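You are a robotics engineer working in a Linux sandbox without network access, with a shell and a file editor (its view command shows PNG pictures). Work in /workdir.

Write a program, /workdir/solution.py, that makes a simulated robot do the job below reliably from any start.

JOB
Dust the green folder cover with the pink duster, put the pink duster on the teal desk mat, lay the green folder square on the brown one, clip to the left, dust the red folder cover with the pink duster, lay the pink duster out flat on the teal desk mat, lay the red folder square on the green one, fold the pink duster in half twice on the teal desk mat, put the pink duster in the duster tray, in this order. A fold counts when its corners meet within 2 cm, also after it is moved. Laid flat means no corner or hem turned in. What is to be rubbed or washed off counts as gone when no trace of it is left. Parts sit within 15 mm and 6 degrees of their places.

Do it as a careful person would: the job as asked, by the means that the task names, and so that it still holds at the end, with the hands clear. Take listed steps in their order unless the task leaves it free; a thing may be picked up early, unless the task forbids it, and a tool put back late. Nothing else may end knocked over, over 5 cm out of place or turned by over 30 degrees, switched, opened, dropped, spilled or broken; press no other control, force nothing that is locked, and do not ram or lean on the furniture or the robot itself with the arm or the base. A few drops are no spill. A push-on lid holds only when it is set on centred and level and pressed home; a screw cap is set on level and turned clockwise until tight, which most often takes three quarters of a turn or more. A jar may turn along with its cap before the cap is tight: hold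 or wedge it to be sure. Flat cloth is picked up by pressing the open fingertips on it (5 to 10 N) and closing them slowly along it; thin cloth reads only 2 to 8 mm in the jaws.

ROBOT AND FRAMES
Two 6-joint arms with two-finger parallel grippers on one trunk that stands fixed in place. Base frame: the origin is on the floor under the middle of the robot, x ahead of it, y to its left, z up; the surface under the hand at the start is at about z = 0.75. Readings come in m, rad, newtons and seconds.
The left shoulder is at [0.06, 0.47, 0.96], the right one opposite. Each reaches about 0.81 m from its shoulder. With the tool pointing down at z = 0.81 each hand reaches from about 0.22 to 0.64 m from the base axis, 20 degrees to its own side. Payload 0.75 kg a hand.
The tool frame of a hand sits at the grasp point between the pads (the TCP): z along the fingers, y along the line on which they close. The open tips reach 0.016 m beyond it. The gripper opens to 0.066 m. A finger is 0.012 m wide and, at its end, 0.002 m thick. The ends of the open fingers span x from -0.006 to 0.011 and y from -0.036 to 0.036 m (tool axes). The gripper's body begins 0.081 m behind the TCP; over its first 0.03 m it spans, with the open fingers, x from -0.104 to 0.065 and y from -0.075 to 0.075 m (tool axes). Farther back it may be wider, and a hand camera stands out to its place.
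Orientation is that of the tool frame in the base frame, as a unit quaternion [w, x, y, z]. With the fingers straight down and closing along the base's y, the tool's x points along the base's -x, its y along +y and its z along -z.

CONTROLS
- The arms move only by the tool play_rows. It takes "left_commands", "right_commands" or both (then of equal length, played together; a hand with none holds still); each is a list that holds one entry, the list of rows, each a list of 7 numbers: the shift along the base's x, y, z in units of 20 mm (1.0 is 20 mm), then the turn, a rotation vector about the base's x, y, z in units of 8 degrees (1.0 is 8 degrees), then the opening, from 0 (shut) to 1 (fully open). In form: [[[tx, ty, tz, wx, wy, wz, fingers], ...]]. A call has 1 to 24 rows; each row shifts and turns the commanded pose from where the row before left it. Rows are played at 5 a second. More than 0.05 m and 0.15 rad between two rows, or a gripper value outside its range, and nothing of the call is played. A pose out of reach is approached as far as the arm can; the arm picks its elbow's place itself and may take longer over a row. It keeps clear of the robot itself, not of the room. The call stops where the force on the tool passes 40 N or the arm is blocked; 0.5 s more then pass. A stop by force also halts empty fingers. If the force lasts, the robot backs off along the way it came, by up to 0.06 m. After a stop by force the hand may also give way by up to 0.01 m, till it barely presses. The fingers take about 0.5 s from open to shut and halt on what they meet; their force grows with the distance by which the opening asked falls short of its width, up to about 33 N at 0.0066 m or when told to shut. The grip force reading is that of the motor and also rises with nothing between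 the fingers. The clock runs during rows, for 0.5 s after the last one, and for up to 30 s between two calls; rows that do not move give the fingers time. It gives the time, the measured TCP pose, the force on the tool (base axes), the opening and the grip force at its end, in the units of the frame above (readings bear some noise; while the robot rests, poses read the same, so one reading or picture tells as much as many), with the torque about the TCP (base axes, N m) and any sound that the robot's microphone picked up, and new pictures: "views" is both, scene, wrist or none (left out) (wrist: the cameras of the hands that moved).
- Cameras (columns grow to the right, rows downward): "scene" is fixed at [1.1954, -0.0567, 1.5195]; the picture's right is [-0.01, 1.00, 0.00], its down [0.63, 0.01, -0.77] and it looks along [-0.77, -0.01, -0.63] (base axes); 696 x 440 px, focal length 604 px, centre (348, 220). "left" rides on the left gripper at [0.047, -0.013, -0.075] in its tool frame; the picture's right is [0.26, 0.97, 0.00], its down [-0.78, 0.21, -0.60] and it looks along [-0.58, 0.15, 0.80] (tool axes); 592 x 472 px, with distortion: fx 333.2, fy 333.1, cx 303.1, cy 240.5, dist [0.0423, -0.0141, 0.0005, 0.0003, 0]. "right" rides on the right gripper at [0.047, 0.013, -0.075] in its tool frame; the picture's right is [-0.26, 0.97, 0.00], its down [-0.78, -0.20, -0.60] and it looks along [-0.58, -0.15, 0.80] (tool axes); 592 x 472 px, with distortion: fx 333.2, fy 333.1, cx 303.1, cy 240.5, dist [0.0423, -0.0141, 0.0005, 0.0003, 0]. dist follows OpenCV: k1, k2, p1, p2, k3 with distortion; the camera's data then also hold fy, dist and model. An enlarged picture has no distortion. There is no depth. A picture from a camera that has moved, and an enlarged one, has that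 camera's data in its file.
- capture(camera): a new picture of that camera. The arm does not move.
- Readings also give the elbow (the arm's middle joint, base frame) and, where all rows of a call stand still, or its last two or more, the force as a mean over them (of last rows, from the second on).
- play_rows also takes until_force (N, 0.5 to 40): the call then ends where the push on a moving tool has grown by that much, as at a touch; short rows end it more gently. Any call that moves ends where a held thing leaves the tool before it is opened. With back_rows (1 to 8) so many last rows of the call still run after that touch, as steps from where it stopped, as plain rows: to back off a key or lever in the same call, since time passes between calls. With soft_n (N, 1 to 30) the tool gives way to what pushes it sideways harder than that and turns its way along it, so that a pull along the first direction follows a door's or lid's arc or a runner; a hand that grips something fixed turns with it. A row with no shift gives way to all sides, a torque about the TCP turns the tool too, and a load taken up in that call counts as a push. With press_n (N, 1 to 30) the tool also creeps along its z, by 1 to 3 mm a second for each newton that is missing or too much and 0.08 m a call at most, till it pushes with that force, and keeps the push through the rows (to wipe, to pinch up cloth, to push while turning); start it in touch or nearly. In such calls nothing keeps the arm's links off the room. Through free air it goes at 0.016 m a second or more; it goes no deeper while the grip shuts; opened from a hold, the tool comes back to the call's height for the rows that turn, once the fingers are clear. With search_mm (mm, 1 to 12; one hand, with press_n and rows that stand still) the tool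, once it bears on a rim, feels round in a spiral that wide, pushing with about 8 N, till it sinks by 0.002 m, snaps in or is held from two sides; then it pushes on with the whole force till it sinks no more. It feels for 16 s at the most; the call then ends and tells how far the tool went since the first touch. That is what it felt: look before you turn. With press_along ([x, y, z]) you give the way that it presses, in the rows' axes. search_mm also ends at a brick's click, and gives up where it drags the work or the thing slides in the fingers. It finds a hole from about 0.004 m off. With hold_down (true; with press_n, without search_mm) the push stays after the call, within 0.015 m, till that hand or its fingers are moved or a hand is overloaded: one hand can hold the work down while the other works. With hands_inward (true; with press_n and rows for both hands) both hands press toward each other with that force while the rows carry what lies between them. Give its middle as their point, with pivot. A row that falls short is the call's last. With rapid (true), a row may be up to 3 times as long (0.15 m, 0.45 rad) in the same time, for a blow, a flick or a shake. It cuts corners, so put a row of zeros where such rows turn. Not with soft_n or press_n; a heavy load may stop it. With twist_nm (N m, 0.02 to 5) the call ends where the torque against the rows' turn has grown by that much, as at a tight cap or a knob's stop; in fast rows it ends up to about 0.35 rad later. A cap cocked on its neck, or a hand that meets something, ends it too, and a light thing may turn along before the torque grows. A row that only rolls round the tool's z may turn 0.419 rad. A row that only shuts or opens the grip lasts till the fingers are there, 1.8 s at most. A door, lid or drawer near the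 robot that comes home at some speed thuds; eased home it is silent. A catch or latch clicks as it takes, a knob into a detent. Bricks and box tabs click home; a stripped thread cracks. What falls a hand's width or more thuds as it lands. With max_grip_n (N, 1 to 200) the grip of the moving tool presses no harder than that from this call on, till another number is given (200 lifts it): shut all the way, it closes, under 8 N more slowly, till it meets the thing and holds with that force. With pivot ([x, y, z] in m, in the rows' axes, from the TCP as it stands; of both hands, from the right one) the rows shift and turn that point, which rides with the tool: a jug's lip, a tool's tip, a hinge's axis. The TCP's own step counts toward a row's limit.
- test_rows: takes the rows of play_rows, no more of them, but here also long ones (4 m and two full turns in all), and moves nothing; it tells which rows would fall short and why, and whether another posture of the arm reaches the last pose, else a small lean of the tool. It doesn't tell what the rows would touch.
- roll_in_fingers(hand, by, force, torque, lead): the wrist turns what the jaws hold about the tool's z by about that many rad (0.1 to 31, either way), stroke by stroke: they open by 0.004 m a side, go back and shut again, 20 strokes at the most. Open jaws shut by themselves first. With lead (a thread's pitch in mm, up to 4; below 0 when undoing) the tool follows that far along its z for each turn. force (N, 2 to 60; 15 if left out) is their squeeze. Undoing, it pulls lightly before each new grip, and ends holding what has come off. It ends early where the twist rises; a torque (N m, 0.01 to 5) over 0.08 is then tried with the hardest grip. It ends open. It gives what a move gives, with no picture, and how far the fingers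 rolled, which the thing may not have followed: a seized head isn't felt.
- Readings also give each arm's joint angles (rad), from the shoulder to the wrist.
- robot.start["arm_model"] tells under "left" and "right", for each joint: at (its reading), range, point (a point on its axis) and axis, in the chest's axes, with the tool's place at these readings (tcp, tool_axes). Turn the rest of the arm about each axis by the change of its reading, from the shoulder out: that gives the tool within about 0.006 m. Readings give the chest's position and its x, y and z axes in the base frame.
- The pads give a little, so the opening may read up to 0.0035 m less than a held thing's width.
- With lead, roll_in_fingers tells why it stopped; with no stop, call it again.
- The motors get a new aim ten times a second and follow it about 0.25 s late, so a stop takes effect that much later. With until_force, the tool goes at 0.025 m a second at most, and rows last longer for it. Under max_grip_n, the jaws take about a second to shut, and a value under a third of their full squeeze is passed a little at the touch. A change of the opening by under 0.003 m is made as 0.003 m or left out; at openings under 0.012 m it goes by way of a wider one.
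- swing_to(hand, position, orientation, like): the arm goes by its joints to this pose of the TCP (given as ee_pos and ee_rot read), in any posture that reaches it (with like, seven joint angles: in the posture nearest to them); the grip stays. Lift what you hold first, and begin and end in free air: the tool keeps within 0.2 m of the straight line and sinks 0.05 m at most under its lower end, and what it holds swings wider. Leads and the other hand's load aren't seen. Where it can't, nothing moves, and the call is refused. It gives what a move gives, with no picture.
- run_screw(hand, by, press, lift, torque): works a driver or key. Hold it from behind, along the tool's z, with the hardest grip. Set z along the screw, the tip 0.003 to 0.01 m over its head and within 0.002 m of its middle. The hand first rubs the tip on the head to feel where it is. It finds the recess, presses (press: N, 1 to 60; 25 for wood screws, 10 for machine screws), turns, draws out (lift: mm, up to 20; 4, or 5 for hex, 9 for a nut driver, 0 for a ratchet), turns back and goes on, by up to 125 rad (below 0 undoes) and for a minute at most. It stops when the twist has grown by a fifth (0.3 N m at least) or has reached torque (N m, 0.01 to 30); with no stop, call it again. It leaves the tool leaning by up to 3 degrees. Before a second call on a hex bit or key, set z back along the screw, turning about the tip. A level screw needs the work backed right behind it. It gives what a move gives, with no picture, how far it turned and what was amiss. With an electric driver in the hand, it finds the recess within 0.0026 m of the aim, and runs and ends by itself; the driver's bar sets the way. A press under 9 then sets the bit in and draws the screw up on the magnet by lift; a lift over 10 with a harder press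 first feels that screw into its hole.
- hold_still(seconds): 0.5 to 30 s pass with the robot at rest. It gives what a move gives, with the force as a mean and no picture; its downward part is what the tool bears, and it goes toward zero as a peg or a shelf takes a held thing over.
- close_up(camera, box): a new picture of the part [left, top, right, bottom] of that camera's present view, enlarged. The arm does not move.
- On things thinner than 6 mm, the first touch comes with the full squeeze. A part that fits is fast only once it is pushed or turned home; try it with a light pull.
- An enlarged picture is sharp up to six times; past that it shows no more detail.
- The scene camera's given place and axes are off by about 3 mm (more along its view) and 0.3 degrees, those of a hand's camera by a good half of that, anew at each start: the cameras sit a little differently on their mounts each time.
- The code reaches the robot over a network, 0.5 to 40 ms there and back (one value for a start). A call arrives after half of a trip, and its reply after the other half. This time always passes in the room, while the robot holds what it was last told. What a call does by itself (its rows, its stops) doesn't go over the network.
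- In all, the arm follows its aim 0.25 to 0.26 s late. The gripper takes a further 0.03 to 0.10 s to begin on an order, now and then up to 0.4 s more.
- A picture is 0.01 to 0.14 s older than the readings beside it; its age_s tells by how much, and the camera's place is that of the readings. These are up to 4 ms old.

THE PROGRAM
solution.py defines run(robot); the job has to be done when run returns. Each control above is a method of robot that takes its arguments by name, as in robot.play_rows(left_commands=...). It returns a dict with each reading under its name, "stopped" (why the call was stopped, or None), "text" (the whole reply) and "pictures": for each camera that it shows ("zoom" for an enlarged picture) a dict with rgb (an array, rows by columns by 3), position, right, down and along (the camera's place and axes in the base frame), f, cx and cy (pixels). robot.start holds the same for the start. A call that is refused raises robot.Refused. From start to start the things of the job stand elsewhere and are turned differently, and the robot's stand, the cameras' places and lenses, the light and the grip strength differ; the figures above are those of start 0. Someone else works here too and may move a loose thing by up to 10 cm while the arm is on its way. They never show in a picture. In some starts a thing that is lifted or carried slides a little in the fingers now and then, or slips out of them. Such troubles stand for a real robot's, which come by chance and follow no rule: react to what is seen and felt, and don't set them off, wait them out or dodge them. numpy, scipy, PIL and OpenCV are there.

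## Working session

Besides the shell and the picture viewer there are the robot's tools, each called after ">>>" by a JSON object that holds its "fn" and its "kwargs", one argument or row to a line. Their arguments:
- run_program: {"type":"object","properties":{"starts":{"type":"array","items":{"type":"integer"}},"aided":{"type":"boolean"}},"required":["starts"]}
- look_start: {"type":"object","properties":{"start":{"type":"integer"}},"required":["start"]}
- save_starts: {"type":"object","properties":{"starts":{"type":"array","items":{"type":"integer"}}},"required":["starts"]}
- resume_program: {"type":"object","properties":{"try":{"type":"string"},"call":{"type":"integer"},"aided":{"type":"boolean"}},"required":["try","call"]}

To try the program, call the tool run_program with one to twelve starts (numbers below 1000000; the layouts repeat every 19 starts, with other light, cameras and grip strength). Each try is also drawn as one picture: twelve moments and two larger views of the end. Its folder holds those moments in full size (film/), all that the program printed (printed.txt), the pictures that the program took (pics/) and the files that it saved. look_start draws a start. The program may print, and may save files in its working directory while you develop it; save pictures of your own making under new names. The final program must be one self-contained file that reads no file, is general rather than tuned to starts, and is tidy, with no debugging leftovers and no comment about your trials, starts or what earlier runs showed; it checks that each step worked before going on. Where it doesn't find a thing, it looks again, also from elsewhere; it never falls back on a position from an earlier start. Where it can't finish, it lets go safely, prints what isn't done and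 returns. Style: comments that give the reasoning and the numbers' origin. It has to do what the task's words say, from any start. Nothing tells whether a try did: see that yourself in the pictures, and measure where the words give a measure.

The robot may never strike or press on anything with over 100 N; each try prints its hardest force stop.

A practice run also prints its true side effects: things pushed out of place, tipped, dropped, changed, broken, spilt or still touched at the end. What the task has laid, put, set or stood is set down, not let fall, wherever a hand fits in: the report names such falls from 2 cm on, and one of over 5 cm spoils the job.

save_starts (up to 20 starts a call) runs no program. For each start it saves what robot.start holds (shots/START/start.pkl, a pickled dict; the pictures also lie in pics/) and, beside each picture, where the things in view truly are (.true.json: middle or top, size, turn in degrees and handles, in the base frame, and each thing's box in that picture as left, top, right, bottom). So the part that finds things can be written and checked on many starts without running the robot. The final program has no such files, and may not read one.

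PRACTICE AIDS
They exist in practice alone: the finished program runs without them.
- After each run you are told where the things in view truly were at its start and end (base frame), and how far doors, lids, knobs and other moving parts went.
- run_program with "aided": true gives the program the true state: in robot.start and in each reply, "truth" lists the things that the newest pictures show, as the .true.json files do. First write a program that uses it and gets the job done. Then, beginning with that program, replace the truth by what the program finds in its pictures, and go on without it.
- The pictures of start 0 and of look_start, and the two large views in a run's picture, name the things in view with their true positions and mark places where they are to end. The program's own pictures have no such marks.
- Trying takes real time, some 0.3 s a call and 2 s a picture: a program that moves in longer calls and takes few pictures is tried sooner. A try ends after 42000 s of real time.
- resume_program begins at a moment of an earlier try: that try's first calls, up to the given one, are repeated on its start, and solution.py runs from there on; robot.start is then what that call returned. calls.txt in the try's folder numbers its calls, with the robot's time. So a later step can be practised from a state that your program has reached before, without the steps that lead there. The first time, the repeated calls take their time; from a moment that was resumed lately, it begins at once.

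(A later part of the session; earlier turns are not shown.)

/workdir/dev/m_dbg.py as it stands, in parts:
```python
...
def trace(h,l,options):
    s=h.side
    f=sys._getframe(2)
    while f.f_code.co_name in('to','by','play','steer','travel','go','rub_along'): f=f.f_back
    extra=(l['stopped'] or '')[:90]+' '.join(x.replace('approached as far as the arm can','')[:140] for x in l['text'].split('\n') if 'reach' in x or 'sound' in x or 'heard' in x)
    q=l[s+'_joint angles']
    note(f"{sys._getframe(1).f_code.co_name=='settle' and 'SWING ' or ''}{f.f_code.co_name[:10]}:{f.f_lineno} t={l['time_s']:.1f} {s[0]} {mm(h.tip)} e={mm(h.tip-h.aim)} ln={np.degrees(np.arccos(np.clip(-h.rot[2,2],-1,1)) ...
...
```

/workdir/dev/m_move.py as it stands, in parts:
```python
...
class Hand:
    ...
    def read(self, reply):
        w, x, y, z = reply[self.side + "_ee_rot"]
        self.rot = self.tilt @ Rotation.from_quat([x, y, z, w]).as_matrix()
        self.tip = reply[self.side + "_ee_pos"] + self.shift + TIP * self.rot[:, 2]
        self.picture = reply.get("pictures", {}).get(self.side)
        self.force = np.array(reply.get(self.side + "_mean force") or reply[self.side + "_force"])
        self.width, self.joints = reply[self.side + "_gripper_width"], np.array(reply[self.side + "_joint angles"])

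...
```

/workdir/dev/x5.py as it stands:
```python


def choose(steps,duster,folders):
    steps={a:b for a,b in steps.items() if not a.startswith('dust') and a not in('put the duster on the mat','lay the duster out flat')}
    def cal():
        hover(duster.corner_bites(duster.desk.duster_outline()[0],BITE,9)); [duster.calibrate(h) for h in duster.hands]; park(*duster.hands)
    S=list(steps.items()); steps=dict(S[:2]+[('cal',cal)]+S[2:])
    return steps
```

```bash
cd /workdir && cat dev/foldsum.py && cat tmp/f2.py && python dev/foldsum.py 022 fold1,inspect,wall,in1,in,end
```

```text
import re,glob,sys,numpy as np
# corners relative to bottom-right (c2) in the strip's axes (ahead, across) for each stage
for f in sorted(glob.glob(f'runs/{sys.argv[1]}_*/trace.txt')):
    t=open(f).read(); L=t.split('### fold the duster twice')
    if len(L)<2: continue
    v=re.search(r'# variant (.*)',t); a=re.findall(r'across \[\s*(\S+)\s+(\S+)\s*\] corner \[(.*)\]',t)
    R=np.eye(2); ref=None
    if a: c=np.array(a[0][:2],float); R=np.array([[c[1],-c[0]],c]); ref=np.array(a[0][2].split(),float)
    print(f[14:18],v and v[1],'yaw',round(np.degrees(np.arctan2(R[0,1],R[0,0]))))
    for l in '\n'.join(L[1:]).split('\n'):
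        m=re.match(r'## (\w+) (\[\[.*\]\])',l)
        if m and m[1] in sys.argv[2].split(','):
            o=np.array([[int(x) for x in r.split()] for r in re.findall(r'\[([-\d ]+)\]',m[2])])
            g=max(np.linalg.norm((a-b)[:2]) for a in o for b in o); Q=np.eye(2) if m[1] in('end','in','wall') else R
            r=lambda d:'%3d %3d'%tuple(np.round(Q@d[:2]))
            if g>100: print(f"  {m[1]:8} L top-bot {r(o[0]-o[3])} R top-bot {r(o[1]-o[2])}")
            else: print(f"  {m[1]:8} c1 {r(o[1]-o[2])} c0 {r(o[0]-o[2])} c3 {r(o[3]-o[2])} gap {g:2.0f} z",*(o[[1,0,3],2]-o[2,2]),'' if ref is None or Q is not R else ' c2 '+r(o[2,:2]-ref))
        elif len(sys.argv)>3 and re.match(sys.argv[3],l) or 'Failed:' in l or 'Blocked:' in l: print('    ',l[:44])
import re,glob,sys,numpy as np
def arr(s): return np.array([[int(x) for x in r.split()] for r in re.findall(r'\[([-\d ]+)\]',s)],float)
for f in sorted(glob.glob(f'runs/{sys.argv[1]}_*/trace.txt')):
    t=open(f).read(); a=re.findall(r'across \[\s*(\S+)\s+(\S+)\s*\] corner \[(.*)\]',t)
    if not a: continue
    c=np.array(a[0][:2],float); R=np.array([[c[1],-c[0],0],[*c,0],[0,0,1]]); bias=arr(re.search(r'# bias (.*)',t)[1])[0]
    s=t[t.rindex('## fold1'):]; out=[]; cal=[]
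    for l in s.split('\n'):
        m=re.match(r'\w+:\d+ t=\S+ r (\[.*?\]) e=(\[.*?\]) ln=(\d+) F=(\[.*?\]) w=(\S+)',l)
        if m: tip=arr(m[1])[0]-bias; ln=m[3]; w=m[5]
        if l.startswith('# cal'): cal.append(l[12:].replace(' ',',').replace(',,',',').replace('[,','['))
        m=re.match(r'## (down|shut|lifted|over2|placed|inspect) (\[\[.*\]\])',l)
        if m:
            o=arr(m[2]); r=lambda d:'%4d%4d%4d'%tuple(np.round(R@d))
            if m[1]=='inspect': out.append(f"rel   c0{r(o[0]-ptip)} c3{r(o[3]-ptip)} c2{r(o[2]-ptip)}"); break
            ptip=tip
            if m[1] in sys.argv[2]: out.append(f"{m[1]:5.5} c0{r(o[0]-tip)} c3{r(o[3]-tip)} z{tip[2]:.0f}"+(f" ln{ln} w{w}" if m[1]=='lifted' else ''))
    print(f[14:18],' | '.join(out)); 
    if len(sys.argv)>3: print('      ',*cal[:3])
2030 None yaw 18
  fold1    L top-bot -11  -9 R top-bot  -7  -7
  inspect  c1  -6  -5 c0  -2 -18 c3   5 -13 gap 18 z 5 7 26  c2   9   1
  wall     c1  -3 -12 c0  -4 -27 c3   5 -26 gap 27 z 1 3 11 
  in1      c1  -5  -9 c0 -12 -19 c3  -6 -18 gap 23 z 4 16 23  c2  84 386
  in       c1  -3 -10 c0  -6 -23 c3  -1 -16 gap 24 z 4 7 18 
  end      c1  -3 -11 c0  -6 -23 c3  -1 -15 gap 24 z 3 6 18 
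3011 None yaw 5
  fold1    L top-bot   0 -13 R top-bot  -6  -8
  inspect  c1  -3  -8 c0  -8  -9 c3  -1  -3 gap 12 z 4 11 20  c2   2  10
  wall     c1  -2 -11 c0  -8 -11 c3   0  -7 gap 14 z 3 10 17 
  in1      c1   0  -8 c0 -10  -5 c3  -5  -3 gap 11 z 14 19 26  c2  54 292
  in       c1   0  -9 c0  -9  -8 c3  -4   1 gap 12 z 3 11 20 
  end      c1   1  -9 c0  -8  -8 c3  -3   1 gap 11 z 3 11 20 
4020 None yaw 18
  fold1    L top-bot  -5 -13 R top-bot  -1 -12
  inspect  c1   2  -8 c0   1 -10 c3   5  -1 gap 10 z 4 10 20  c2   4  16
  wall     c1   3 -12 c0   0 -14 c3   4  -8 gap 14 z 2 8 17 
  in1      c1   2 -11 c0  -5 -11 c3  -1  -9 gap 12 z 3 8 19  c2 160 363
  in       c1   6  -9 c0   0 -11 c3   3  -4 gap 11 z 3 8 19 
  end      c1   6 -10 c0  -1 -12 c3   0   0 gap 12 z 3 8 19 
4022 None yaw 19
  fold1    L top-bot  -4 -10 R top-bot  -3 -11
  inspect  c1  -1  -9 c0   2  -9 c3  11  -3 gap 13 z 3 11 20  c2   0  12
  wall     c1  -1 -13 c0  -8  -4 c3  -1   0 gap 13 z 2 11 17 
  in1      c1  -2 -10 c0  -9   0 c3  -4   0 gap 12 z 3 12 18  c2  82 399
  in       c1   1 -11 c0  -8  -4 c3  -1   1 gap 12 z 3 12 18 
  end      c1   1 -11 c0  -8  -4 c3  -1   2 gap 13 z 3 12 18 
4023 None yaw 2
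  fold1    L top-bot   2  -8 R top-bot  -5  -9
  inspect  c1  -2  -4 c0   4 -15 c3  -1  -3 gap 16 z 6 14 19  c2   3   3
  wall     c1  -1  -6 c0   2 -19 c3  -2  -9 gap 19 z 4 10 16 
  in1      c1  -1  -1 c0   0 -10 c3  -2  -3 gap 10 z 6 20 22  c2   1 278
  in       c1  -1  -1 c0   1 -11 c3   0  -1 gap 11 z 6 13 19 
  end      c1  -1  -1 c0   1 -12 c3  -2   2 gap 14 z 6 13 19 
5001 None yaw 3
  fold1    L top-bot  -4 -16 R top-bot   0  -7
  inspect  c1   3  -4 c0   0  -8 c3   3   2 gap 10 z 4 17 24  c2   0   8
  wall     c1   5  -6 c0  -2 -12 c3   2  -6 gap 12 z 1 12 18 
  in1      c1   4  -5 c0  -3  -9 c3   0  -4 gap  9 z 3 11 20  c2   8 290
  in       c1   4  -5 c0  -3  -9 c3   2  -1 gap  9 z 3 12 20 
  end      c1   5  -5 c0  -2  -9 c3  -1   3 gap 12 z 3 13 20 
5003 None yaw 2
  fold1    L top-bot  -7 -12 R top-bot   1 -12
  inspect  c1   2 -11 c0  -5 -15 c3   3 -15 gap 16 z 2 10 22  c2   0  15
  wall     c1   0 -18 c0  -8 -20 c3   1 -29 gap 29 z -1 3 11 
  in1      c1  -3 -15 c0 -13 -16 c3  -4 -24 gap 24 z 0 8 19  c2   9 344
  in       c1  -1 -16 c0 -11 -16 c3   0 -21 gap 21 z 0 8 20 
  end      c1  -1 -16 c0 -11 -16 c3   0 -19 gap 19 z 0 8 20 
5009 None yaw 15
  fold1    L top-bot  -1 -14 R top-bot  -2  -9
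  inspect  c1   3  -6 c0   6  -6 c3   7   4 gap 11 z 4 11 22  c2  -1   5
  wall     c1   2 -10 c0   4 -10 c3   4  -4 gap 11 z 4 10 18 
  in1      c1   0  -7 c0   1  -9 c3   3  -3 gap  9 z 4 11 20  c2  77 344
  in       c1   2  -6 c0   3  -8 c3   5   4 gap 12 z 4 11 20 
  end      c1   2  -6 c0   3  -7 c3   4   5 gap 12 z 4 11 20 
5014 None yaw 18
  fold1    L top-bot  -6 -14 R top-bot   2  -9
  inspect  c1   7  -7 c0   0 -10 c3   6  -5 gap 10 z -1 12 20  c2  -1  10
  wall     c1   4 -12 c0  -5 -14 c3  -3 -14 gap 15 z 0 9 15 
  in1      c1   0 -12 c0 -10 -11 c3  -8 -12 gap 15 z 0 9 18  c2 107 419
  in       c1   4 -11 c0  -5 -13 c3  -1 -12 gap 14 z 0 10 18 
  end      c1   3 -11 c0  -6 -13 c3  -1 -10 gap 14 z 0 10 18 
5015 None yaw 19
  fold1    L top-bot  -7 -13 R top-bot  -1  -9
  inspect  c1   1  -6 c0   4  -9 c3   7   0 gap 10 z 5 11 22  c2  -1  11
  wall     c1   4  -9 c0   5 -14 c3   7 -10 gap 15 z 2 7 15 
  in1      c1   3  -5 c0  -3  -4 c3  -2  -2 gap  6 z 3 21 26  c2  85 346
  in       c1   5  -4 c0   0  -8 c3   2   2 gap 10 z 4 11 21 
  end      c1   5  -3 c0   1  -8 c3   0   3 gap 11 z 4 11 21 
5017 None yaw 19
  fold1    L top-bot  -6 -12 R top-bot  -6  -9
  inspect  c1  -4  -9 c0 -13 -11 c3  -8  -2 gap 17 z 2 8 19  c2   2  14
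  wall     c1  -4 -11 c0 -15 -16 c3 -12  -9 gap 22 z 0 5 14 
  in1      c1  -7  -8 c0 -24  -6 c3 -23  -3 gap 25 z 2 4 14  c2 102 363
  in       c1  -5 -10 c0 -21 -13 c3 -22  -4 gap 25 z 2 3 13 
  end      c1  -4 -10 c0 -21 -13 c3 -23  -2 gap 25 z 2 2 13 
5018 None yaw 18
  fold1    L top-bot  -9 -15 R top-bot  -1 -13
  inspect  c1   0  -9 c0  -5  -9 c3   5   0 gap 14 z 4 12 20  c2  -2   9
  wall     c1   1 -10 c0  -8 -12 c3   4 -10 gap 14 z 3 7 16 
  in1      c1  -1 -11 c0 -13 -12 c3  -9  -9 gap 18 z 2 9 17  c2  86 376
  in       c1   2 -11 c0 -10 -16 c3  -7 -10 gap 19 z 2 9 18 
  end      c1   3 -10 c0  -9 -16 c3  -7  -9 gap 18 z 2 9 18 
```

```bash
cd /workdir && python tmp/f2.py 022 down,lifted,placed; cat dev/lib.py; cat tmp/s.py
```

```text
2030 down  c0 -73   7   1 c3 -62  16  -7 z764 | lifte c0 -62  20  19 c3 -50  20  20 z781 ln23 w5.7 | place c0 -58 -41  -4 c3 -47 -23  19 z779 | rel   c0 -60 -43 -15 c3 -53 -38   4 c2 -58 -24 -22
3011 down  c0 -66   2   0 c3 -66  15  -7 z764 | lifte c0 -61  29   5 c3 -52  35   6 z785 ln17 w4.7 | place c0 -71 -24   1 c3 -63 -14  12 z780 | rel   c0 -74 -25 -12 c3 -67 -19  -3 c2 -66 -16 -23
4020 down  c0 -66   9   0 c3 -61  22  -9 z767 | lifte c0 -60  27   5 c3 -50  38   0 z782 ln20 w4.3 | place c0 -65 -18   4 c3 -58  -9   8 z781 | rel   c0 -67 -20 -14 c3 -63 -11  -4 c2 -68 -11 -24
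4022 down  c0 -69   3   1 c3 -64  13  -5 z765 | lifte c0 -55  19  12 c3 -49  22  14 z780 ln30 w4.2 | place c0 -59 -18   9 c3 -50 -12  14 z781 | rel   c0 -66 -23 -13 c3 -57 -17  -4 c2 -68 -14 -24
4023 down  c0 -66   3  -3 c3 -68  11 -10 z767 | lifte c0 -55  21  17 c3 -53  38   5 z781 ln17 w4.7 | place c0 -57 -33   8 c3 -61 -24   8 z777 | rel   c0 -62 -37  -5 c3 -67 -25   0 c2 -66 -22 -19
5001 down  c0 -67  -3   0 c3 -63  13  -7 z765 | lifte c0 -52  31   2 c3 -46  34   3 z789 ln16 w4.2 | place c0 -63 -23   8 c3 -52  -9  15 z778 | rel   c0 -68 -25  -4 c3 -65 -16   3 c2 -68 -17 -21
5003 down  c0 -73   0  -2 c3 -66  12 -10 z768 | lifte c0 -60  23   3 c3 -50  34   8 z788 ln17 w4.6 | place c0 -73 -25   1 c3 -59 -22  13 z779 | rel   c0 -78 -24 -12 c3 -70 -24   0 c2 -73  -9 -22
5009 down  c0 -67   0  -1 c3 -67  14  -8 z767 | lifte c0 -61  19  -5 c3 -52  32 -12 z785 ln24 w4.5 | place c0 -59 -29  -2 c3 -55 -15  10 z781 | rel   c0 -66 -30 -13 c3 -64 -20  -2 c2 -72 -24 -24
5014 down  c0 -76   0  -1 c3 -70  14  -7 z768 | lifte c0 -65  18   0 c3 -52  30  -4 z786 ln21 w6.2 | place c0 -73 -25  -3 c3 -65 -18   2 z782 | rel   c0 -76 -25 -12 c3 -70 -19  -4 c2 -76 -14 -24
5015 down  c0 -69   3   1 c3 -62  16  -7 z765 | lifte c0 -62  17   5 c3 -50  26   3 z781 ln22 w4.6 | place c0 -61 -23  -4 c3 -53 -13   2 z781 | rel   c0 -65 -24 -13 c3 -62 -15  -2 c2 -69 -15 -24
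5017 down  c0 -69  -4   1 c3 -63   8  -5 z765 | lifte c0 -58  14  15 c3 -43  30   7 z776 ln22 w4.4 | place c0 -74 -17  14 c3 -61 -11  25 z781 | rel   c0 -80 -22 -16 c3 -74 -13  -5 c2 -66 -11 -24
5018 down  c0 -72  -1  -1 c3 -63  14  -9 z766 | lifte c0 -63  17   9 c3 -50  25   9 z786 ln23 w4.4 | place c0 -71 -22   6 c3 -62 -14   9 z782 | rel   c0 -77 -27 -13 c3 -67 -17  -5 c2 -72 -18 -25
import pickle,json,glob,sys
for part in ('m_kin','m_move','m_see'): exec(open(f'/workdir/dev/{part}.py').read())
np.set_printoptions(precision=1,suppress=True,linewidth=200)
def loadpic(f):
    p=json.load(open(f[:-4]+'.json')); p['rgb']=cv2.imread(f)[...,::-1].copy(); return p
def start_truth(s):
    seen={}
    for c in ['scene','left','right']:
        for t in json.load(open(f'/workdir/shots/{s}/pics/000_{c}.true.json'))['things']:
            if 'centre' in t: seen[t['name']]=t
    return seen
def tpose(t): return Pose(*t['centre'][:2],t['foot_top_z'][1],np.radians(t['yaw']+90))
def err(p,t): return np.r_[(p.middle-t.middle)[:2]*1000,np.degrees(p.yaw-t.yaw)]
def draw(im,view,pose,shape,col=(255,255,0)):
    for u,v in view.pixels(pose.middle+shape[0]@pose.axes.T): cv2.circle(im,(int(round(u)),int(round(v))),1,col,-1)
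def sheet(ims,cols,f='/workdir/tmp/a.png',k=1):
    ims=[cv2.resize(np.ascontiguousarray(i).astype('u1'),None,fx=k,fy=k,interpolation=cv2.INTER_AREA) for i in ims]
    h=max(i.shape[0] for i in ims); w=max(i.shape[1] for i in ims); W=np.zeros((h*((len(ims)+cols-1)//cols),w*cols,3),'u1')
    for n,i in enumerate(ims): W[n//cols*h:n//cols*h+i.shape[0],n%cols*w:n%cols*w+i.shape[1]]=i if i.ndim==3 else i[...,None]
    cv2.imwrite(f,W[...,::-1])
def loadv(f):
    d=pickle.load(open(f[:-4]+'.pkl','rb')); v=View.__new__(View); v.__dict__.update(d['view']); v.rgb=np.float32(cv2.imread(f)[...,::-1]); return v,d
def jobsrc():
    src=open('/workdir/dev/m_job.py').read(); exec('\n'.join(l for l in src.split('\n') if not l.endswith('#D')),globals())
exec(open('/workdir/dev/lib.py').read())
# usage: s.py cols scale file...
fs=sum([sorted(glob.glob(a)) for a in sys.argv[3:]],[]); print([f.split('/')[1][-4:]+f.split('/')[-1][:12] for f in fs])
sheet([cv2.imread(f)[...,::-1] for f in fs],int(sys.argv[1]),k=float(sys.argv[2]))
```

```bash
cd /workdir && cat > tmp/f3.py <<'E'
import re,glob,sys,numpy as np
def arr(s): return np.array([[int(x) for x in r.split()] for r in re.findall(r'\[([-\d ]+)\]',s)],float)
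rows=[]
for run in sys.argv[1:]:
  for f in sorted(glob.glob(f'runs/{run}_*/trace.txt')):
    t=open(f).read(); a=re.findall(r'across \[\s*(\S+)\s+(\S+)\s*\] corner \[(.*)\]',t)
    if not a or '## end [[' not in t: continue
    c=np.array(a[-1][:2],float); yaw=np.degrees(np.arctan2(-c[0],c[1]))
    s=t[t.rindex('### put the duster in the tray'):]
    ty=float(re.findall(r'## end .*tray\[.*?\](-?\d+)/',s)[-1]); ty=(ty+90)%180-90
    st={k:arr(re.findall(r'## %s (\[\[.*\]\])'%k,s)[-1]) for k in('spine','lifted','wall','end')}
    R=lambda y:np.array([[np.cos(np.radians(y)),np.sin(np.radians(y))],[-np.sin(np.radians(y)),np.cos(np.radians(y))]])
    rel=lambda o,y:(R(y)@((o[0]+o[3]-o[1]-o[2])[:2]/2))
    tips=[arr(m)[0] for m in re.findall(r'(?:pinch|into_tray):\d+ t=\S+ l (\[.*?\])',s)]
    p0=arr(re.findall(r'pinch:\d+ t=\S+ l (\[.*?\])',s)[-1])[0]; p1=tips[-1]
    d=p1-p0; head=np.degrees(np.arctan2(-d[0],d[1]))
    ln=re.findall(r'pinch:\d+ t=\S+ l .*? ln=(\d+)',s)[-1]
    a0,a1,a2,a3=rel(st['spine'],yaw),rel(st['lifted'],yaw),rel(st['wall'],(yaw+ty)/2),rel(st['end'],ty)
    print(f[5:8],f[14:18],f'yaw {yaw:3.0f} tray {ty:3.0f} head {head:3.0f} ln {ln}',*['%4.0f%4.0f |'%tuple(v) for v in(a0,a1-a0,a2-a0,a3-a0)])
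    rows.append([yaw,ty,head,*a0,*(a3-a0)])
r=np.array(rows)
for name,A in dict(rot=[r[:,1]-r[:,0]],both=[r[:,1]-r[:,0],r[:,2]-r[:,1]],x0=[r[:,1]-r[:,0],r[:,2]-r[:,1],r[:,3]]).items():
    A=np.array([np.ones(len(r)),*A]).T; k=np.linalg.lstsq(A,r[:,5],rcond=None)[0]; print(name,k.round(2),(A@k-r[:,5]).std().round(1),r[:,5].std().round(1))
E
python tmp/f3.py 019 022
```

```text
019 4009 yaw  18 tray  -4 head   1 ln 22   -4  -4 |   -2  -1 |   -2  -3 |   -1  -1 |
019 4011 yaw  17 tray  -2 head  -1 ln 21   -7  -3 |   -0   0 |   -0  -3 |    0  -0 |
019 4012 yaw  11 tray   2 head  -8 ln 16   -7  -7 |    1  -5 |   -0  -3 |    3  -0 |
019 4015 yaw   1 tray  -4 head  -1 ln 24   -6  -6 |   -1   2 |   -0  -0 |    1   3 |
019 4016 yaw  18 tray  -1 head  -3 ln 20  -16 -10 |   -2   1 |   -4   4 |   -3   5 |
019 4017 yaw  19 tray   2 head   3 ln 23   -6  -4 |   -2   1 |   -2  -0 |   -1   1 |
019 4019 yaw   3 tray  -3 head  -1 ln 35  -11  -3 |   -2  -6 |   -3  -4 |   -4   1 |
019 4026 yaw  18 tray  -4 head  -0 ln 37  -13  -9 |   -2  -5 |   -2   1 |    2   9 |
019 4027 yaw  19 tray   0 head   2 ln 27    1  -2 |   -0  -6 |   -1  -6 |   -4  -3 |
022 2030 yaw  18 tray  -2 head   1 ln 17    5 -13 |   -1  -4 |   -6  -8 |   -6  -0 |
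022 3011 yaw   5 tray   2 head  -6 ln 20   -3  -2 |   -1  -2 |    0  -1 |   -3   3 |Traceback (most recent call last):
  File "/workdir/tmp/f3.py", line 10, in <module>
    ty=float(re.findall(r'## end .*tray\[.*?\](-?\d+)/',s)[-1]); ty=(ty+90)%180-90
             ~~~~~~~~~~~~~~~~~~~~~~~~~~~~~~~~~~~~~~~~~~~~~^^^^
IndexError: list index out of range
```

```bash
cd /workdir && python - <<'E'
s=open('tmp/f3.py').read()
s=s.replace("""ty=float(re.findall(r'## end .*tray\\[.*?\\](-?\\d+)/',s)[-1])""","""ty=float((re.findall(r'## \\w+ .*tray\\[.*?\\](-?\\d+)/',t) or [0])[-1])""")
open('tmp/f3.py','w').write(s)
E
python tmp/f3.py 019 022
```

```text
019 4009 yaw  18 tray  -4 head   1 ln 22   -4  -4 |   -2  -1 |   -2  -3 |   -1  -1 |
019 4011 yaw  17 tray  -2 head  -1 ln 21   -7  -3 |   -0   0 |   -0  -3 |    0  -0 |
019 4012 yaw  11 tray   2 head  -8 ln 16   -7  -7 |    1  -5 |   -0  -3 |    3  -0 |
019 4015 yaw   1 tray  -4 head  -1 ln 24   -6  -6 |   -1   2 |   -0  -0 |    1   3 |
019 4016 yaw  18 tray  -1 head  -3 ln 20  -16 -10 |   -2   1 |   -4   4 |   -3   5 |
019 4017 yaw  19 tray   2 head   3 ln 23   -6  -4 |   -2   1 |   -2  -0 |   -1   1 |
019 4019 yaw   3 tray  -3 head  -1 ln 35  -11  -3 |   -2  -6 |   -3  -4 |   -4   1 |
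019 4026 yaw  18 tray  -4 head  -0 ln 37  -13  -9 |   -2  -5 |   -2   1 |    2   9 |
019 4027 yaw  19 tray   0 head   2 ln 27    1  -2 |   -0  -6 |   -1  -6 |   -4  -3 |
022 2030 yaw  18 tray  -2 head   1 ln 17    5 -13 |   -1  -4 |   -6  -8 |   -6  -0 |
022 3011 yaw   5 tray   2 head  -6 ln 20   -3  -2 |   -1  -2 |    0  -1 |   -3   3 |
022 4020 yaw  18 tray   0 head -10 ln 22    2  -1 |   -2  -3 |   -3  -4 |   -6   0 |
022 4022 yaw  19 tray  -4 head  -0 ln 40    7  -1 |   -3  -3 |  -10   6 |  -12   5 |
022 4023 yaw   2 tray  -3 head  -2 ln 18    2  -7 |   -1  -2 |   -2  -4 |   -2   3 |
022 5001 yaw   3 tray  -4 head  -2 ln 19   -0  -1 |   -2  -3 |   -2  -5 |   -4   0 |
022 5003 yaw   2 tray  -6 head  -4 ln 23   -1  -9 |   -0  -3 |   -2  -6 |   -3  -1 |
022 5009 yaw  15 tray  -2 head  -3 ln 19    5   2 |   -2  -4 |   -3  -5 |   -3  -0 |
022 5014 yaw  18 tray  -7 head  -5 ln 36   -1  -4 |   -4  -7 |   -6  -3 |   -3  -2 |
022 5015 yaw  19 tray   3 head   4 ln 26    5  -2 |   -2  -7 |   -3  -6 |   -7   1 |
022 5017 yaw  19 tray   1 head   0 ln 23   -9  -2 |   -3  -4 |   -4  -3 |  -11   0 |
022 5018 yaw  18 tray  -1 head  -1 ln 21    0   0 |   -2  -2 |   -3  -6 |   -9  -8 |
rot [-0.99  0.18] 3.7 3.9
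both [-1.09  0.17 -0.04] 3.7 3.9
x0 [-2.08  0.15 -0.02 -0.27] 3.3 3.9
```

```bash
cd /workdir && ls tmp/dev_019; diff <(sed -n '/def second_fold/,/def look_at_packet/p' tmp/dev_019/m_job.py) <(sed -n '/def second_fold/,/def look_at_packet/p' dev/m_job.py); diff <(sed -n '/def into_tray/,/the folders/p' tmp/dev_019/m_job.py) <(sed -n '/def into_tray/,/the folders/p' dev/m_job.py); grep -n "AIM2 =\|^D4\|^D2\|^TURN4" tmp/dev_019/m_job.py; python dev/foldsum.py 019 inspect,nudged,spine,end; cat tmp/dev_019/x5.py
```

```text
base0.py
build.sh
build2.sh
cal1.py
cov.py
dustmap.py
ed.py
fake.py
fitk.py
foldsum.py
kin.py
lib.py
m_dbg.py
m_job.py
m_kin.py
m_move.py
m_see.py
rel.py
rel2.py
sheet.py
t1.py
t2.py
t3.py
t4.py
t5.py
t6.py
t7.py
t8.py
t9.py
t_base.py
tv1.py
x1.py
x2.py
x3.py
x4.py
x5.py
xf.py
21c21
<         tilt, shift = hand.tilt, hand.shift
---
>         laying = hand.bearings
36c36
<         hand.correct(tilt @ hand.tilt.T, shift - hand.shift)
---
>         hand.go_by(laying)
189:D2, E2, LEAN2, FOLLOW2, TURN2, PRESS2 = 0.036, 0.065, 16, 1.8, 22, 7
190:D4, E4, LEAN4, FOLLOW4, PRESS4, DRAG_Z = 0.042, 0.065, 16, 1.4, 6, 0.83
191:AIM2 = 0.001, -0.002
193:TURN4 = 16
4009 0 (0.07 0.03 0.01) yaw 18
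  inspect  c1  -1  -6 c0  -3 -12 c3  -7  -2 gap 12 z 6 12 18  c2  -2   5
  spine    c1  -1  -6 c0  -3 -12 c3  -7  -2 gap 12 z 6 12 18  c2  -2   5
  end      c1   1  -5 c0  -4 -12 c3  -6  -1 gap 13 z 5 12 19 
4011 2 (0.09 0.03 0.014) yaw 17
  inspect  c1   2  -8 c0   7 -16 c3  14  -8 gap 17 z 4 9 22  c2  -6  13
  inspect  c1 -11  -1 c0 -14  -8 c3 -12   2 gap 16 z 4 9 20  c2  -9  15
  inspect  c1  -9  -2 c0 -12  -9 c3 -10   0 gap 15 z 5 10 21  c2  -8  15
  spine    c1  -9  -2 c0 -12  -9 c3 -10   0 gap 15 z 5 10 21  c2  -8  15
  end      c1  -4  -3 c0 -10 -10 c3  -7   1 gap 14 z 5 12 20 
4012 3 (0.07 0.03 0.01) yaw 11
  inspect  c1  -3  -6 c0  -3 -20 c3   1 -11 gap 20 z 5 8 19  c2   4   4
  inspect  c1  -3  -5 c0  -8 -16 c3  -5  -4 gap 18 z 5 9 18  c2   4   4
  inspect  c1  -3  -5 c0  -9 -16 c3  -8  -4 gap 19 z 5 9 18  c2   4   5
  spine    c1  -3  -5 c0  -9 -16 c3  -8  -4 gap 19 z 5 9 18  c2   4   5
  end      c1   3  -6 c0  -2 -18 c3  -3  -3 gap 18 z 5 9 18 
4015 6 (0.07 0.03 0.01) yaw 1
  inspect  c1   0  -6 c0   2 -18 c3   6 -11 gap 18 z 5 10 22  c2  -2  10
  inspect  c1  -2  -4 c0  -3 -14 c3   0  -7 gap 14 z 5 10 20  c2  -2  10
  inspect  c1  -3  -5 c0  -8 -13 c3  -6  -5 gap 15 z 5 10 20  c2  -2  11
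  spine    c1  -3  -5 c0  -8 -13 c3  -6  -5 gap 15 z 5 10 20  c2  -2  11
  end      c1  -1  -5 c0  -7 -11 c3  -3   0 gap 13 z 5 11 19 
4016 7 (0.09 0.03 0.014) yaw 18
  inspect  c1  -4  -7 c0 -13 -17 c3  -5 -12 gap 21 z 4 7 17  c2   1  11
  inspect  c1  -2  -8 c0 -20 -14 c3 -19  -9 gap 25 z 5 2 12  c2   1  11
  inspect  c1   1  -7 c0 -19 -15 c3 -13 -11 gap 24 z 5 1 14  c2   7  12
  spine    c1   1  -7 c0 -19 -15 c3 -13 -11 gap 24 z 5 1 14  c2   7  12
  end      c1   2 -14 c0 -20 -14 c3 -16  -9 gap 24 z 2 2 13 
4017 8 (0.07 0.03 0.01) yaw 19
  inspect  c1   2  -6 c0   4 -15 c3   5  -4 gap 16 z 5 12 20  c2  -2   8
  inspect  c1   0  -6 c0  -8 -13 c3 -13   3 gap 17 z 5 11 16  c2  -2   8
  inspect  c1   3  -6 c0  -3 -14 c3  -7  -1 gap 14 z 4 11 17  c2  -2   7
  spine    c1   3  -6 c0  -3 -14 c3  -7  -1 gap 14 z 4 11 17  c2  -2   7
  end      c1   5  -5 c0  -3 -12 c3  -7   0 gap 13 z 3 10 17 
4019 10 (0.09 0.03 0.014) yaw 3
  inspect  c1   0 -12 c0  -9 -21 c3  -4 -23 gap 23 z 1 10 18  c2   1  14
  inspect  c1   4 -11 c0  -8 -13 c3   1 -12 gap 15 z 2 9 19  c2   1  15
  inspect  c1   3 -10 c0 -11  -8 c3  -6  -9 gap 15 z 2 7 17  c2   1  15
  spine    c1   3 -10 c0 -11  -8 c3  -6  -9 gap 15 z 2 7 17  c2   1  15
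  end      c1  -1  -8 c0 -17  -5 c3 -14  -7 gap 18 z 4 6 16 
4020 11 (0.09 0.03 0.014) yaw 0
     <run_path>.Blocked: stopped in row 3 (left h
     <run_path>.Blocked: stopped in row 3 (left h
     <run_path>.Blocked: stopped in row 5 (left h
     <run_path>.Blocked: stopped in row 2 (left h
4022 13 (0.09 0.03 0.014) yaw 18
  inspect  c1   2  -6 c0   3 -18 c3  10 -11 gap 18 z 4 7 18  c2  -3   7
  inspect  c1   1  -6 c0  -5 -16 c3  -5  -5 gap 17 z 4 10 18  c2  -5   8
  inspect  c1   2  -6 c0  -6 -16 c3  -7  -5 gap 17 z 4 9 18  c2  -5   8
     <run_path>.Failed: the tray was not found
     <run_path>.Failed: the tray was not found
     <run_path>.Failed: the tray was not found
  spine    c1   2  -6 c0  -6 -16 c3  -7  -5 gap 17 z 4 9 18  c2  -5   8
     <run_path>.Blocked: stopped in row 5 (left h
4023 14 (0.07 0.03 0.01) yaw 0
     <run_path>.Blocked: stopped in row 2 (right 
     <run_path>.Blocked: stopped in row 14 (left 
     <run_path>.Failed: the duster's corners coul
     <run_path>.Failed: the duster's corners coul
4026 17 (0.09 0.03 0.014) yaw 18
  inspect  c1   0  -9 c0 -12 -17 c3  -8 -11 gap 21 z 4 9 16  c2  -3  10
  inspect  c1   1  -9 c0 -16 -17 c3 -10 -11 gap 23 z 4 8 15  c2  -3  11
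  inspect  c1   3  -9 c0 -15 -17 c3  -8 -11 gap 23 z 3 6 15  c2   3  12
  spine    c1   3  -9 c0 -15 -17 c3  -8 -11 gap 23 z 3 6 15  c2   3  12
  end      c1   6  -8 c0 -11 -11 c3  -6   3 gap 17 z 3 6 16 
4027 18 (0.07 0.03 0.01) yaw 19
  inspect  c1  -4 -10 c0   2 -11 c3   6  -6 gap 12 z 4 11 17  c2   0  12
  inspect  c1  -7  -8 c0  -3  -9 c3  -2  -3 gap 11 z 4 11 17  c2  -1  12
  spine    c1  -7  -8 c0  -3  -9 c3  -2  -3 gap 11 z 4 11 17  c2  -1  12
  end      c1   4 -10 c0   0 -13 c3  -3  -7 gap 13 z 4 12 19 

def choose(steps,duster,folders):
    k=layout(duster.desk.robot)
    n={1:0,2:1,3:2,4:3,5:4,7:5,9:6,10:7,12:8,13:9,15:10,16:11}.get(k,k)
    globals().update(NUDGE=[(.07,.03,.010),(.09,.03,.014)][n%2])
    note('# variant',k,NUDGE)
    def even_up(corner,across):
        ahead=np.cross(across,Z)
        for i in range(3):
            duster.look_at_packet(corner,across); o=G['o']; d=(o[2]-.003*ahead+.001*across-o[3])*[1,1,0]
            if i==2 or np.linalg.norm(d)<.005: break
            note('# nudge',mm([d@ahead,d@across])); duster.nudge(corner,across,d)
    duster.even_up=even_up
    steps={a:b for a,b in steps.items() if not a.startswith('dust') and a not in('put the duster on the mat','lay the duster out flat')}
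    def cal():
        hover(duster.corner_bites(duster.desk.duster_outline()[0],BITE,9)); [duster.calibrate(h) for h in duster.hands]; park(*duster.hands)
    S=list(steps.items()); steps=dict(S[:2]+[('cal',cal)]+S[2:])
    def soft(f):
        def g():
            for _ in range(2):
                try: return f()
                except Failed as e: note(traceback.format_exc()); print('soft',e); let_go_safely(duster,folders)
        return g
    for a in steps:
        if 'folder' in a: steps[a]=soft(steps[a])
    return steps
```

```bash
cd /workdir && python tmp/s.py 4 0.6 'runs/022_*/v*inspectA*.png'
```

```text
['2030v043_inspect', '3011v036_inspect', '4020v034_inspect', '4022v042_inspect', '4023v040_inspect', '5001v035_inspect', '5003v037_inspect', '5009v035_inspect', '5014v041_inspect', '5015v033_inspect', '5017v041_inspect', '5018v037_inspect']
```

View /workdir/tmp/a.png

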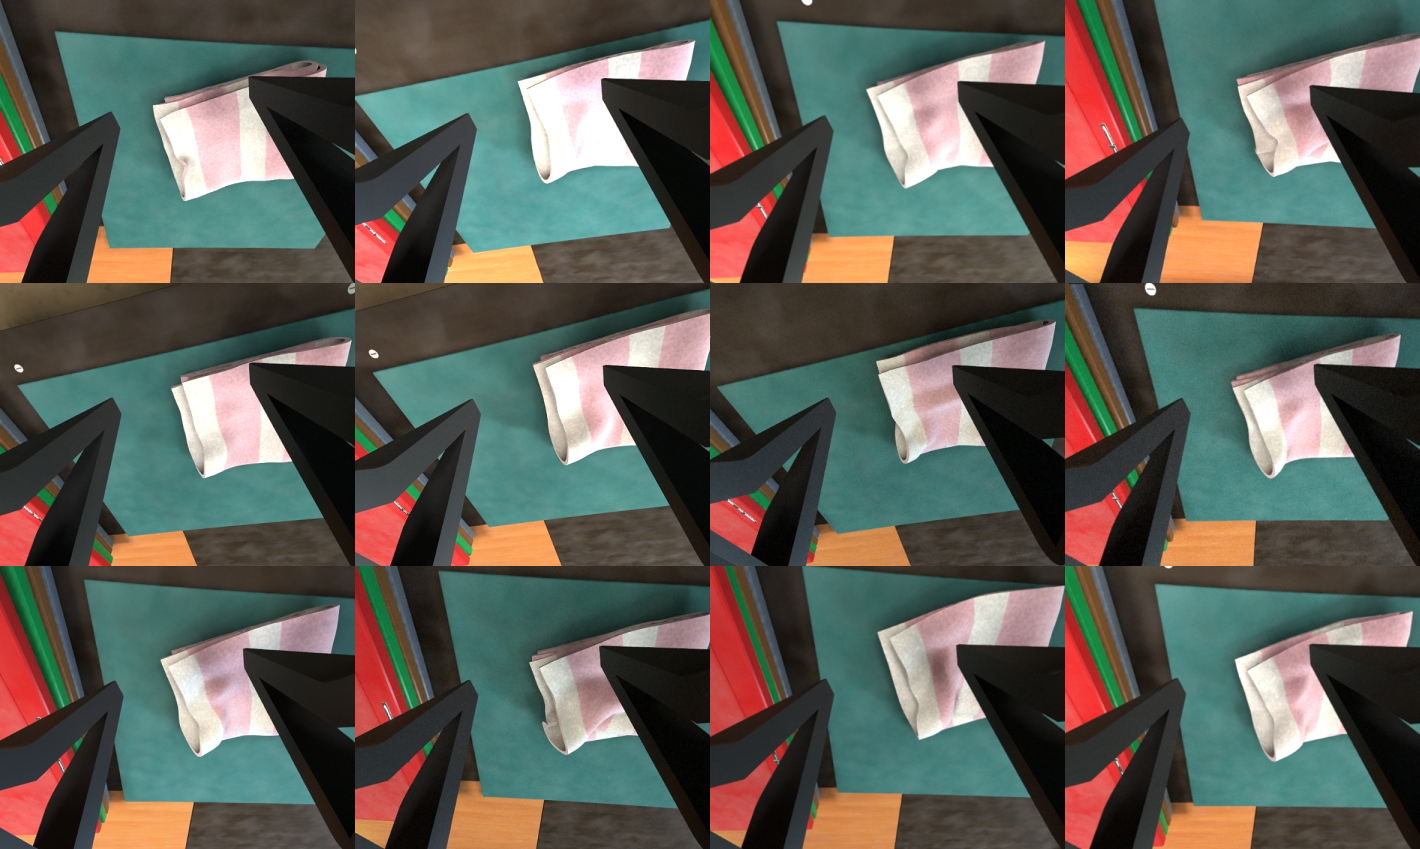

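```bash
cd /workdir && python tmp/s.py 4 0.5 'runs/022_*/v*end*.png'
```

```text
['2030v049_end_sce', '3011v042_end_sce', '4020v040_end_sce', '4022v048_end_sce', '4023v046_end_sce', '5001v041_end_sce', '5003v043_end_sce', '5009v041_end_sce', '5014v047_end_sce', '5015v039_end_sce', '5017v047_end_sce', '5018v043_end_sce']
```

View /workdir/tmp/a.png

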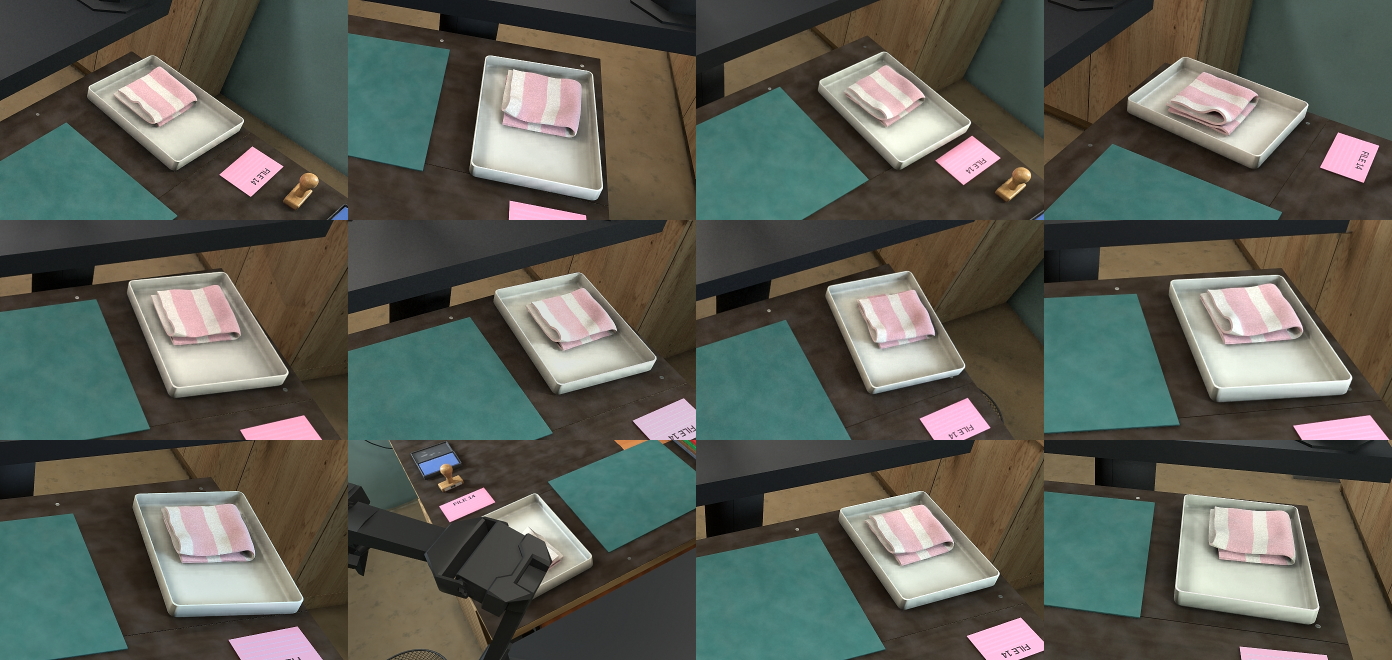

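```bash
cd /workdir && python tmp/s.py 4 0.55 'runs/022_*/v*let_left*.png'; grep -h "^## \(slid\|tray\|wall\|end\) .*tray\[" runs/022_start5003/trace.txt runs/022_start5014/trace.txt runs/022_start4022/trace.txt runs/022_start5018/trace.txt | cut -c1-110; grep -h "find.*green" runs/022_start5003/trace.txt | head -1
```

```text
['2030v048_let_lef', '3011v041_let_lef', '4020v039_let_lef', '4022v047_let_lef', '4023v045_let_lef', '5001v040_let_lef', '5003v042_let_lef', '5009v040_let_lef', '5014v046_let_lef', '5015v038_let_lef', '5017v046_let_lef', '5018v042_let_lef']
## slid green[413 145 806]-2/0 red f[413 198 792]-2/0 tray[412 183 767]-2/0
## slid green[413 142 806]-2/0 red f[413 198 792]-2/0 tray[412 183 767]-2/0
## slid red f[414 159 792]-3/0 tray[411 189 767]-5/0
## slid red f[414 156 792]-4/0 tray[411 191 767]-6/0
## tray tray[408 197 767]-6/0
## wall tray[408 197 767]-6/0
## end tray[408 206 767]-6/0
## slid green[491 209 806]-1/0 red f[492 290 792]-1/0 tray[492 274 767]-1/0
## slid green[491 193 806]-2/0 red f[492 290 792]-1/0 tray[492 274 767]-1/0
## slid red f[489 251 792]-3/0 tray[488 243 767]-3/0
## slid red f[490 216 792]-5/0 tray[488 243 767]-4/0
## slid red f[490 207 792]-5/0 tray[489 243 767]-5/0
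## tray tray[488 243 767]-5/0
## tray tray[491 285 767]-6/0
## wall tray[491 285 767]-6/0
## end tray[488 305 767]-7/0
## slid green[500 200 806]0/0 red f[499 284 792]-1/0 tray[499 268 767]-1/0
## slid green[501 193 806]0/0 red f[500 283 792]-1/0 tray[499 268 767]-1/0
## slid red f[501 249 792]-1/0 tray[500 240 767]-1/0
## slid red f[505 216 792]0/0 tray[501 238 767]-2/0
## slid red f[506 207 792]0/0 tray[501 238 767]-2/0
## tray tray[501 238 767]-2/0
## tray tray[501 281 767]-2/0
## wall tray[501 281 767]-2/0
## end tray[498 294 767]-4/0
## slid green[467 231 806]1/0 red f[463 300 792]0/0 tray[463 284 767]0/0
## slid green[468 224 806]1/0 red f[463 299 792]0/0 tray[463 284 767]0/0
## slid red f[466 275 792]0/0 tray[465 266 767]0/0
## slid red f[471 233 792]0/0 tray[466 262 767]-1/0
## tray tray[465 267 767]-1/0
## wall tray[465 267 767]-1/0
## end tray[465 267 767]-1/0
## find from_scene green [408 174 813] -1.7 0.97
```

View /workdir/tmp/a.png

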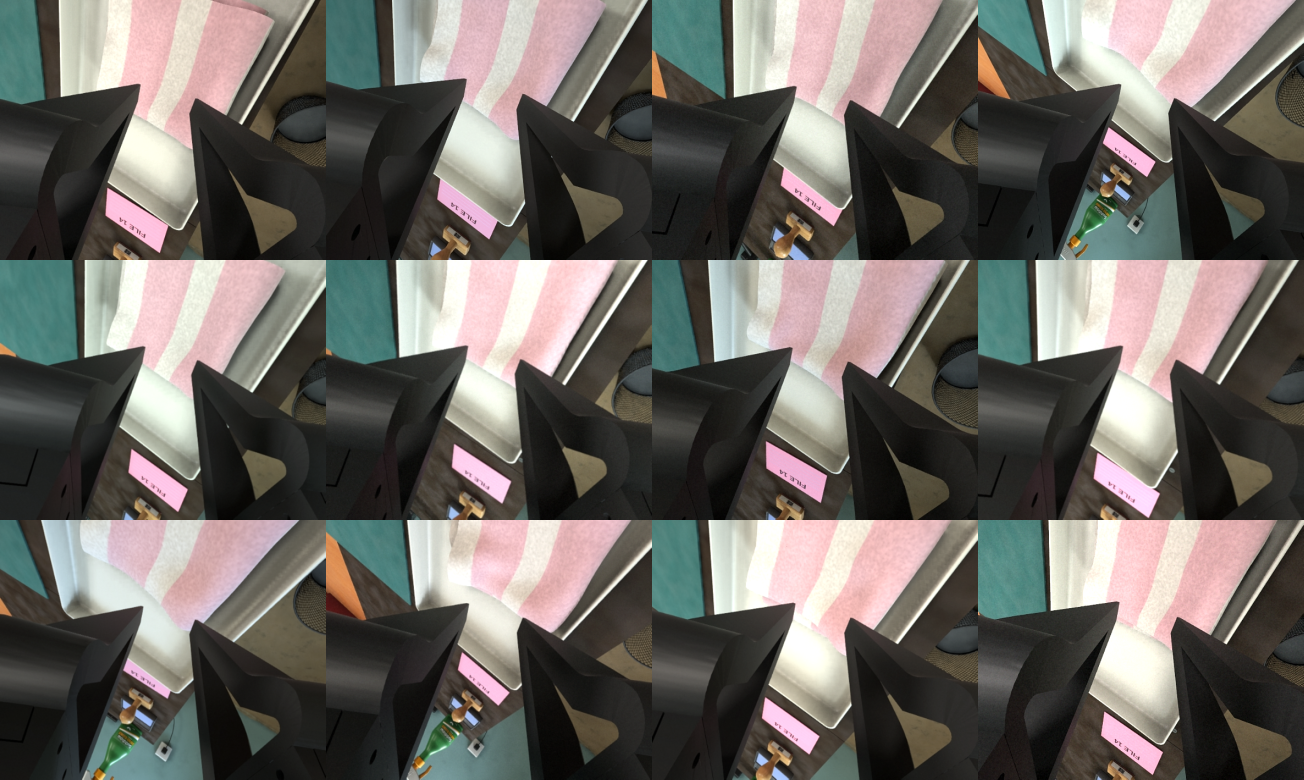

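```bash
cd /workdir && for s in 5003 5014 4022 5001; do echo $s; sed -n '/### put the duster in the tray/,$p' runs/022_start$s/trace.txt | grep "^into_tray\|^let_go\|^## .*tray\[" | cut -c1-90; done
```

```text
5003
into_tray:1331 t=302.7 l [368 87 825] e=[-8 6 -5] ln=16 F=[8 -8 -2] w=9.2 g=26  
## wall tray[408 197 767]-6/0
into_tray:1337 t=305.4 l [384 199 801] e=[-4 4 6] ln=33 F=[4 -2 1] w=9.2 g=26  
## in1 tray[408 197 767]-6/0
into_tray:1340 t=306.7 l [389 214 779] e=[-7 2 9] ln=32 F=[0 0 3] w=9.2 g=26  
into_tray:1340 t=308.2 l [397 253 774] e=[-5 0 7] ln=32 F=[4 -3 2] w=9.5 g=26  
## in tray[408 197 767]-6/0
let_go:916 t=310.4 l [394 274 863] e=[-10 6 -1] ln=32 F=[-1 -1 -5] w=29.8 g=0  
## let tray[408 206 767]-6/0
## end tray[408 206 767]-6/0
5014
into_tray:1331 t=401.6 l [442 182 827] e=[-2 3 -3] ln=28 F=[6 -6 -5] w=9.4 g=24  
## wall tray[491 285 767]-6/0
into_tray:1337 t=404.4 l [455 294 804] e=[-1 0 9] ln=40 F=[2 -1 3] w=9.4 g=23  
## in1 tray[491 285 767]-6/0
into_tray:1340 t=405.8 l [457 308 780] e=[-3 -5 13] ln=40 F=[-6 -1 11] w=9.6 g=24  
into_tray:1340 t=407.3 l [467 345 780] e=[1 -14 17] ln=40 F=[-6 -4 13] w=9.7 g=25  
## in tray[491 285 767]-6/0
let_go:916 t=409.7 l [461 373 858] e=[-7 0 -2] ln=38 F=[0 0 -6] w=29.8 g=0  
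## let tray[488 305 767]-7/0
## end tray[488 305 767]-7/0
4022
into_tray:1331 t=438.8 l [477 177 820] e=[-5 0 -10] ln=26 F=[7 -6 -4] w=8.6 g=26  
## wall tray[501 281 767]-2/0
into_tray:1337 t=441.5 l [484 289 800] e=[-3 -3 5] ln=38 F=[1 0 3] w=8.6 g=26  
## in1 tray[501 281 767]-2/0
into_tray:1340 t=442.8 l [489 309 776] e=[-2 -5 5] ln=39 F=[1 -1 4] w=8.6 g=26  
into_tray:1340 t=444.4 l [490 350 773] e=[-2 -7 2] ln=39 F=[4 -2 -1] w=8.6 g=26  
## in tray[501 281 767]-2/0
let_go:916 t=446.5 l [484 367 859] e=[-9 -5 -10] ln=37 F=[0 -1 -5] w=29.9 g=0  
## let tray[498 294 767]-4/0
## end tray[498 294 767]-4/0
5001
into_tray:1331 t=265.8 l [345 54 826] e=[-5 2 -4] ln=15 F=[7 -10 -3] w=8.8 g=28  
## wall tray[387 171 767]-4/0
into_tray:1337 t=268.5 l [352 169 796] e=[-7 3 1] ln=32 F=[7 -4 -3] w=8.6 g=28  
## in1 tray[387 171 767]-4/0
into_tray:1340 t=269.6 l [361 184 786] e=[-5 0 11] ln=33 F=[2 -1 3] w=8.6 g=28  
into_tray:1340 t=271.2 l [365 225 774] e=[-3 -1 10] ln=32 F=[1 -1 2] w=8.6 g=28  
## in tray[387 171 767]-4/0
let_go:916 t=273.3 l [360 242 861] e=[-9 1 -1] ln=32 F=[-1 1 -6] w=29.6 g=0  
## let tray[387 173 767]-4/0
## end tray[387 173 767]-4/0
```

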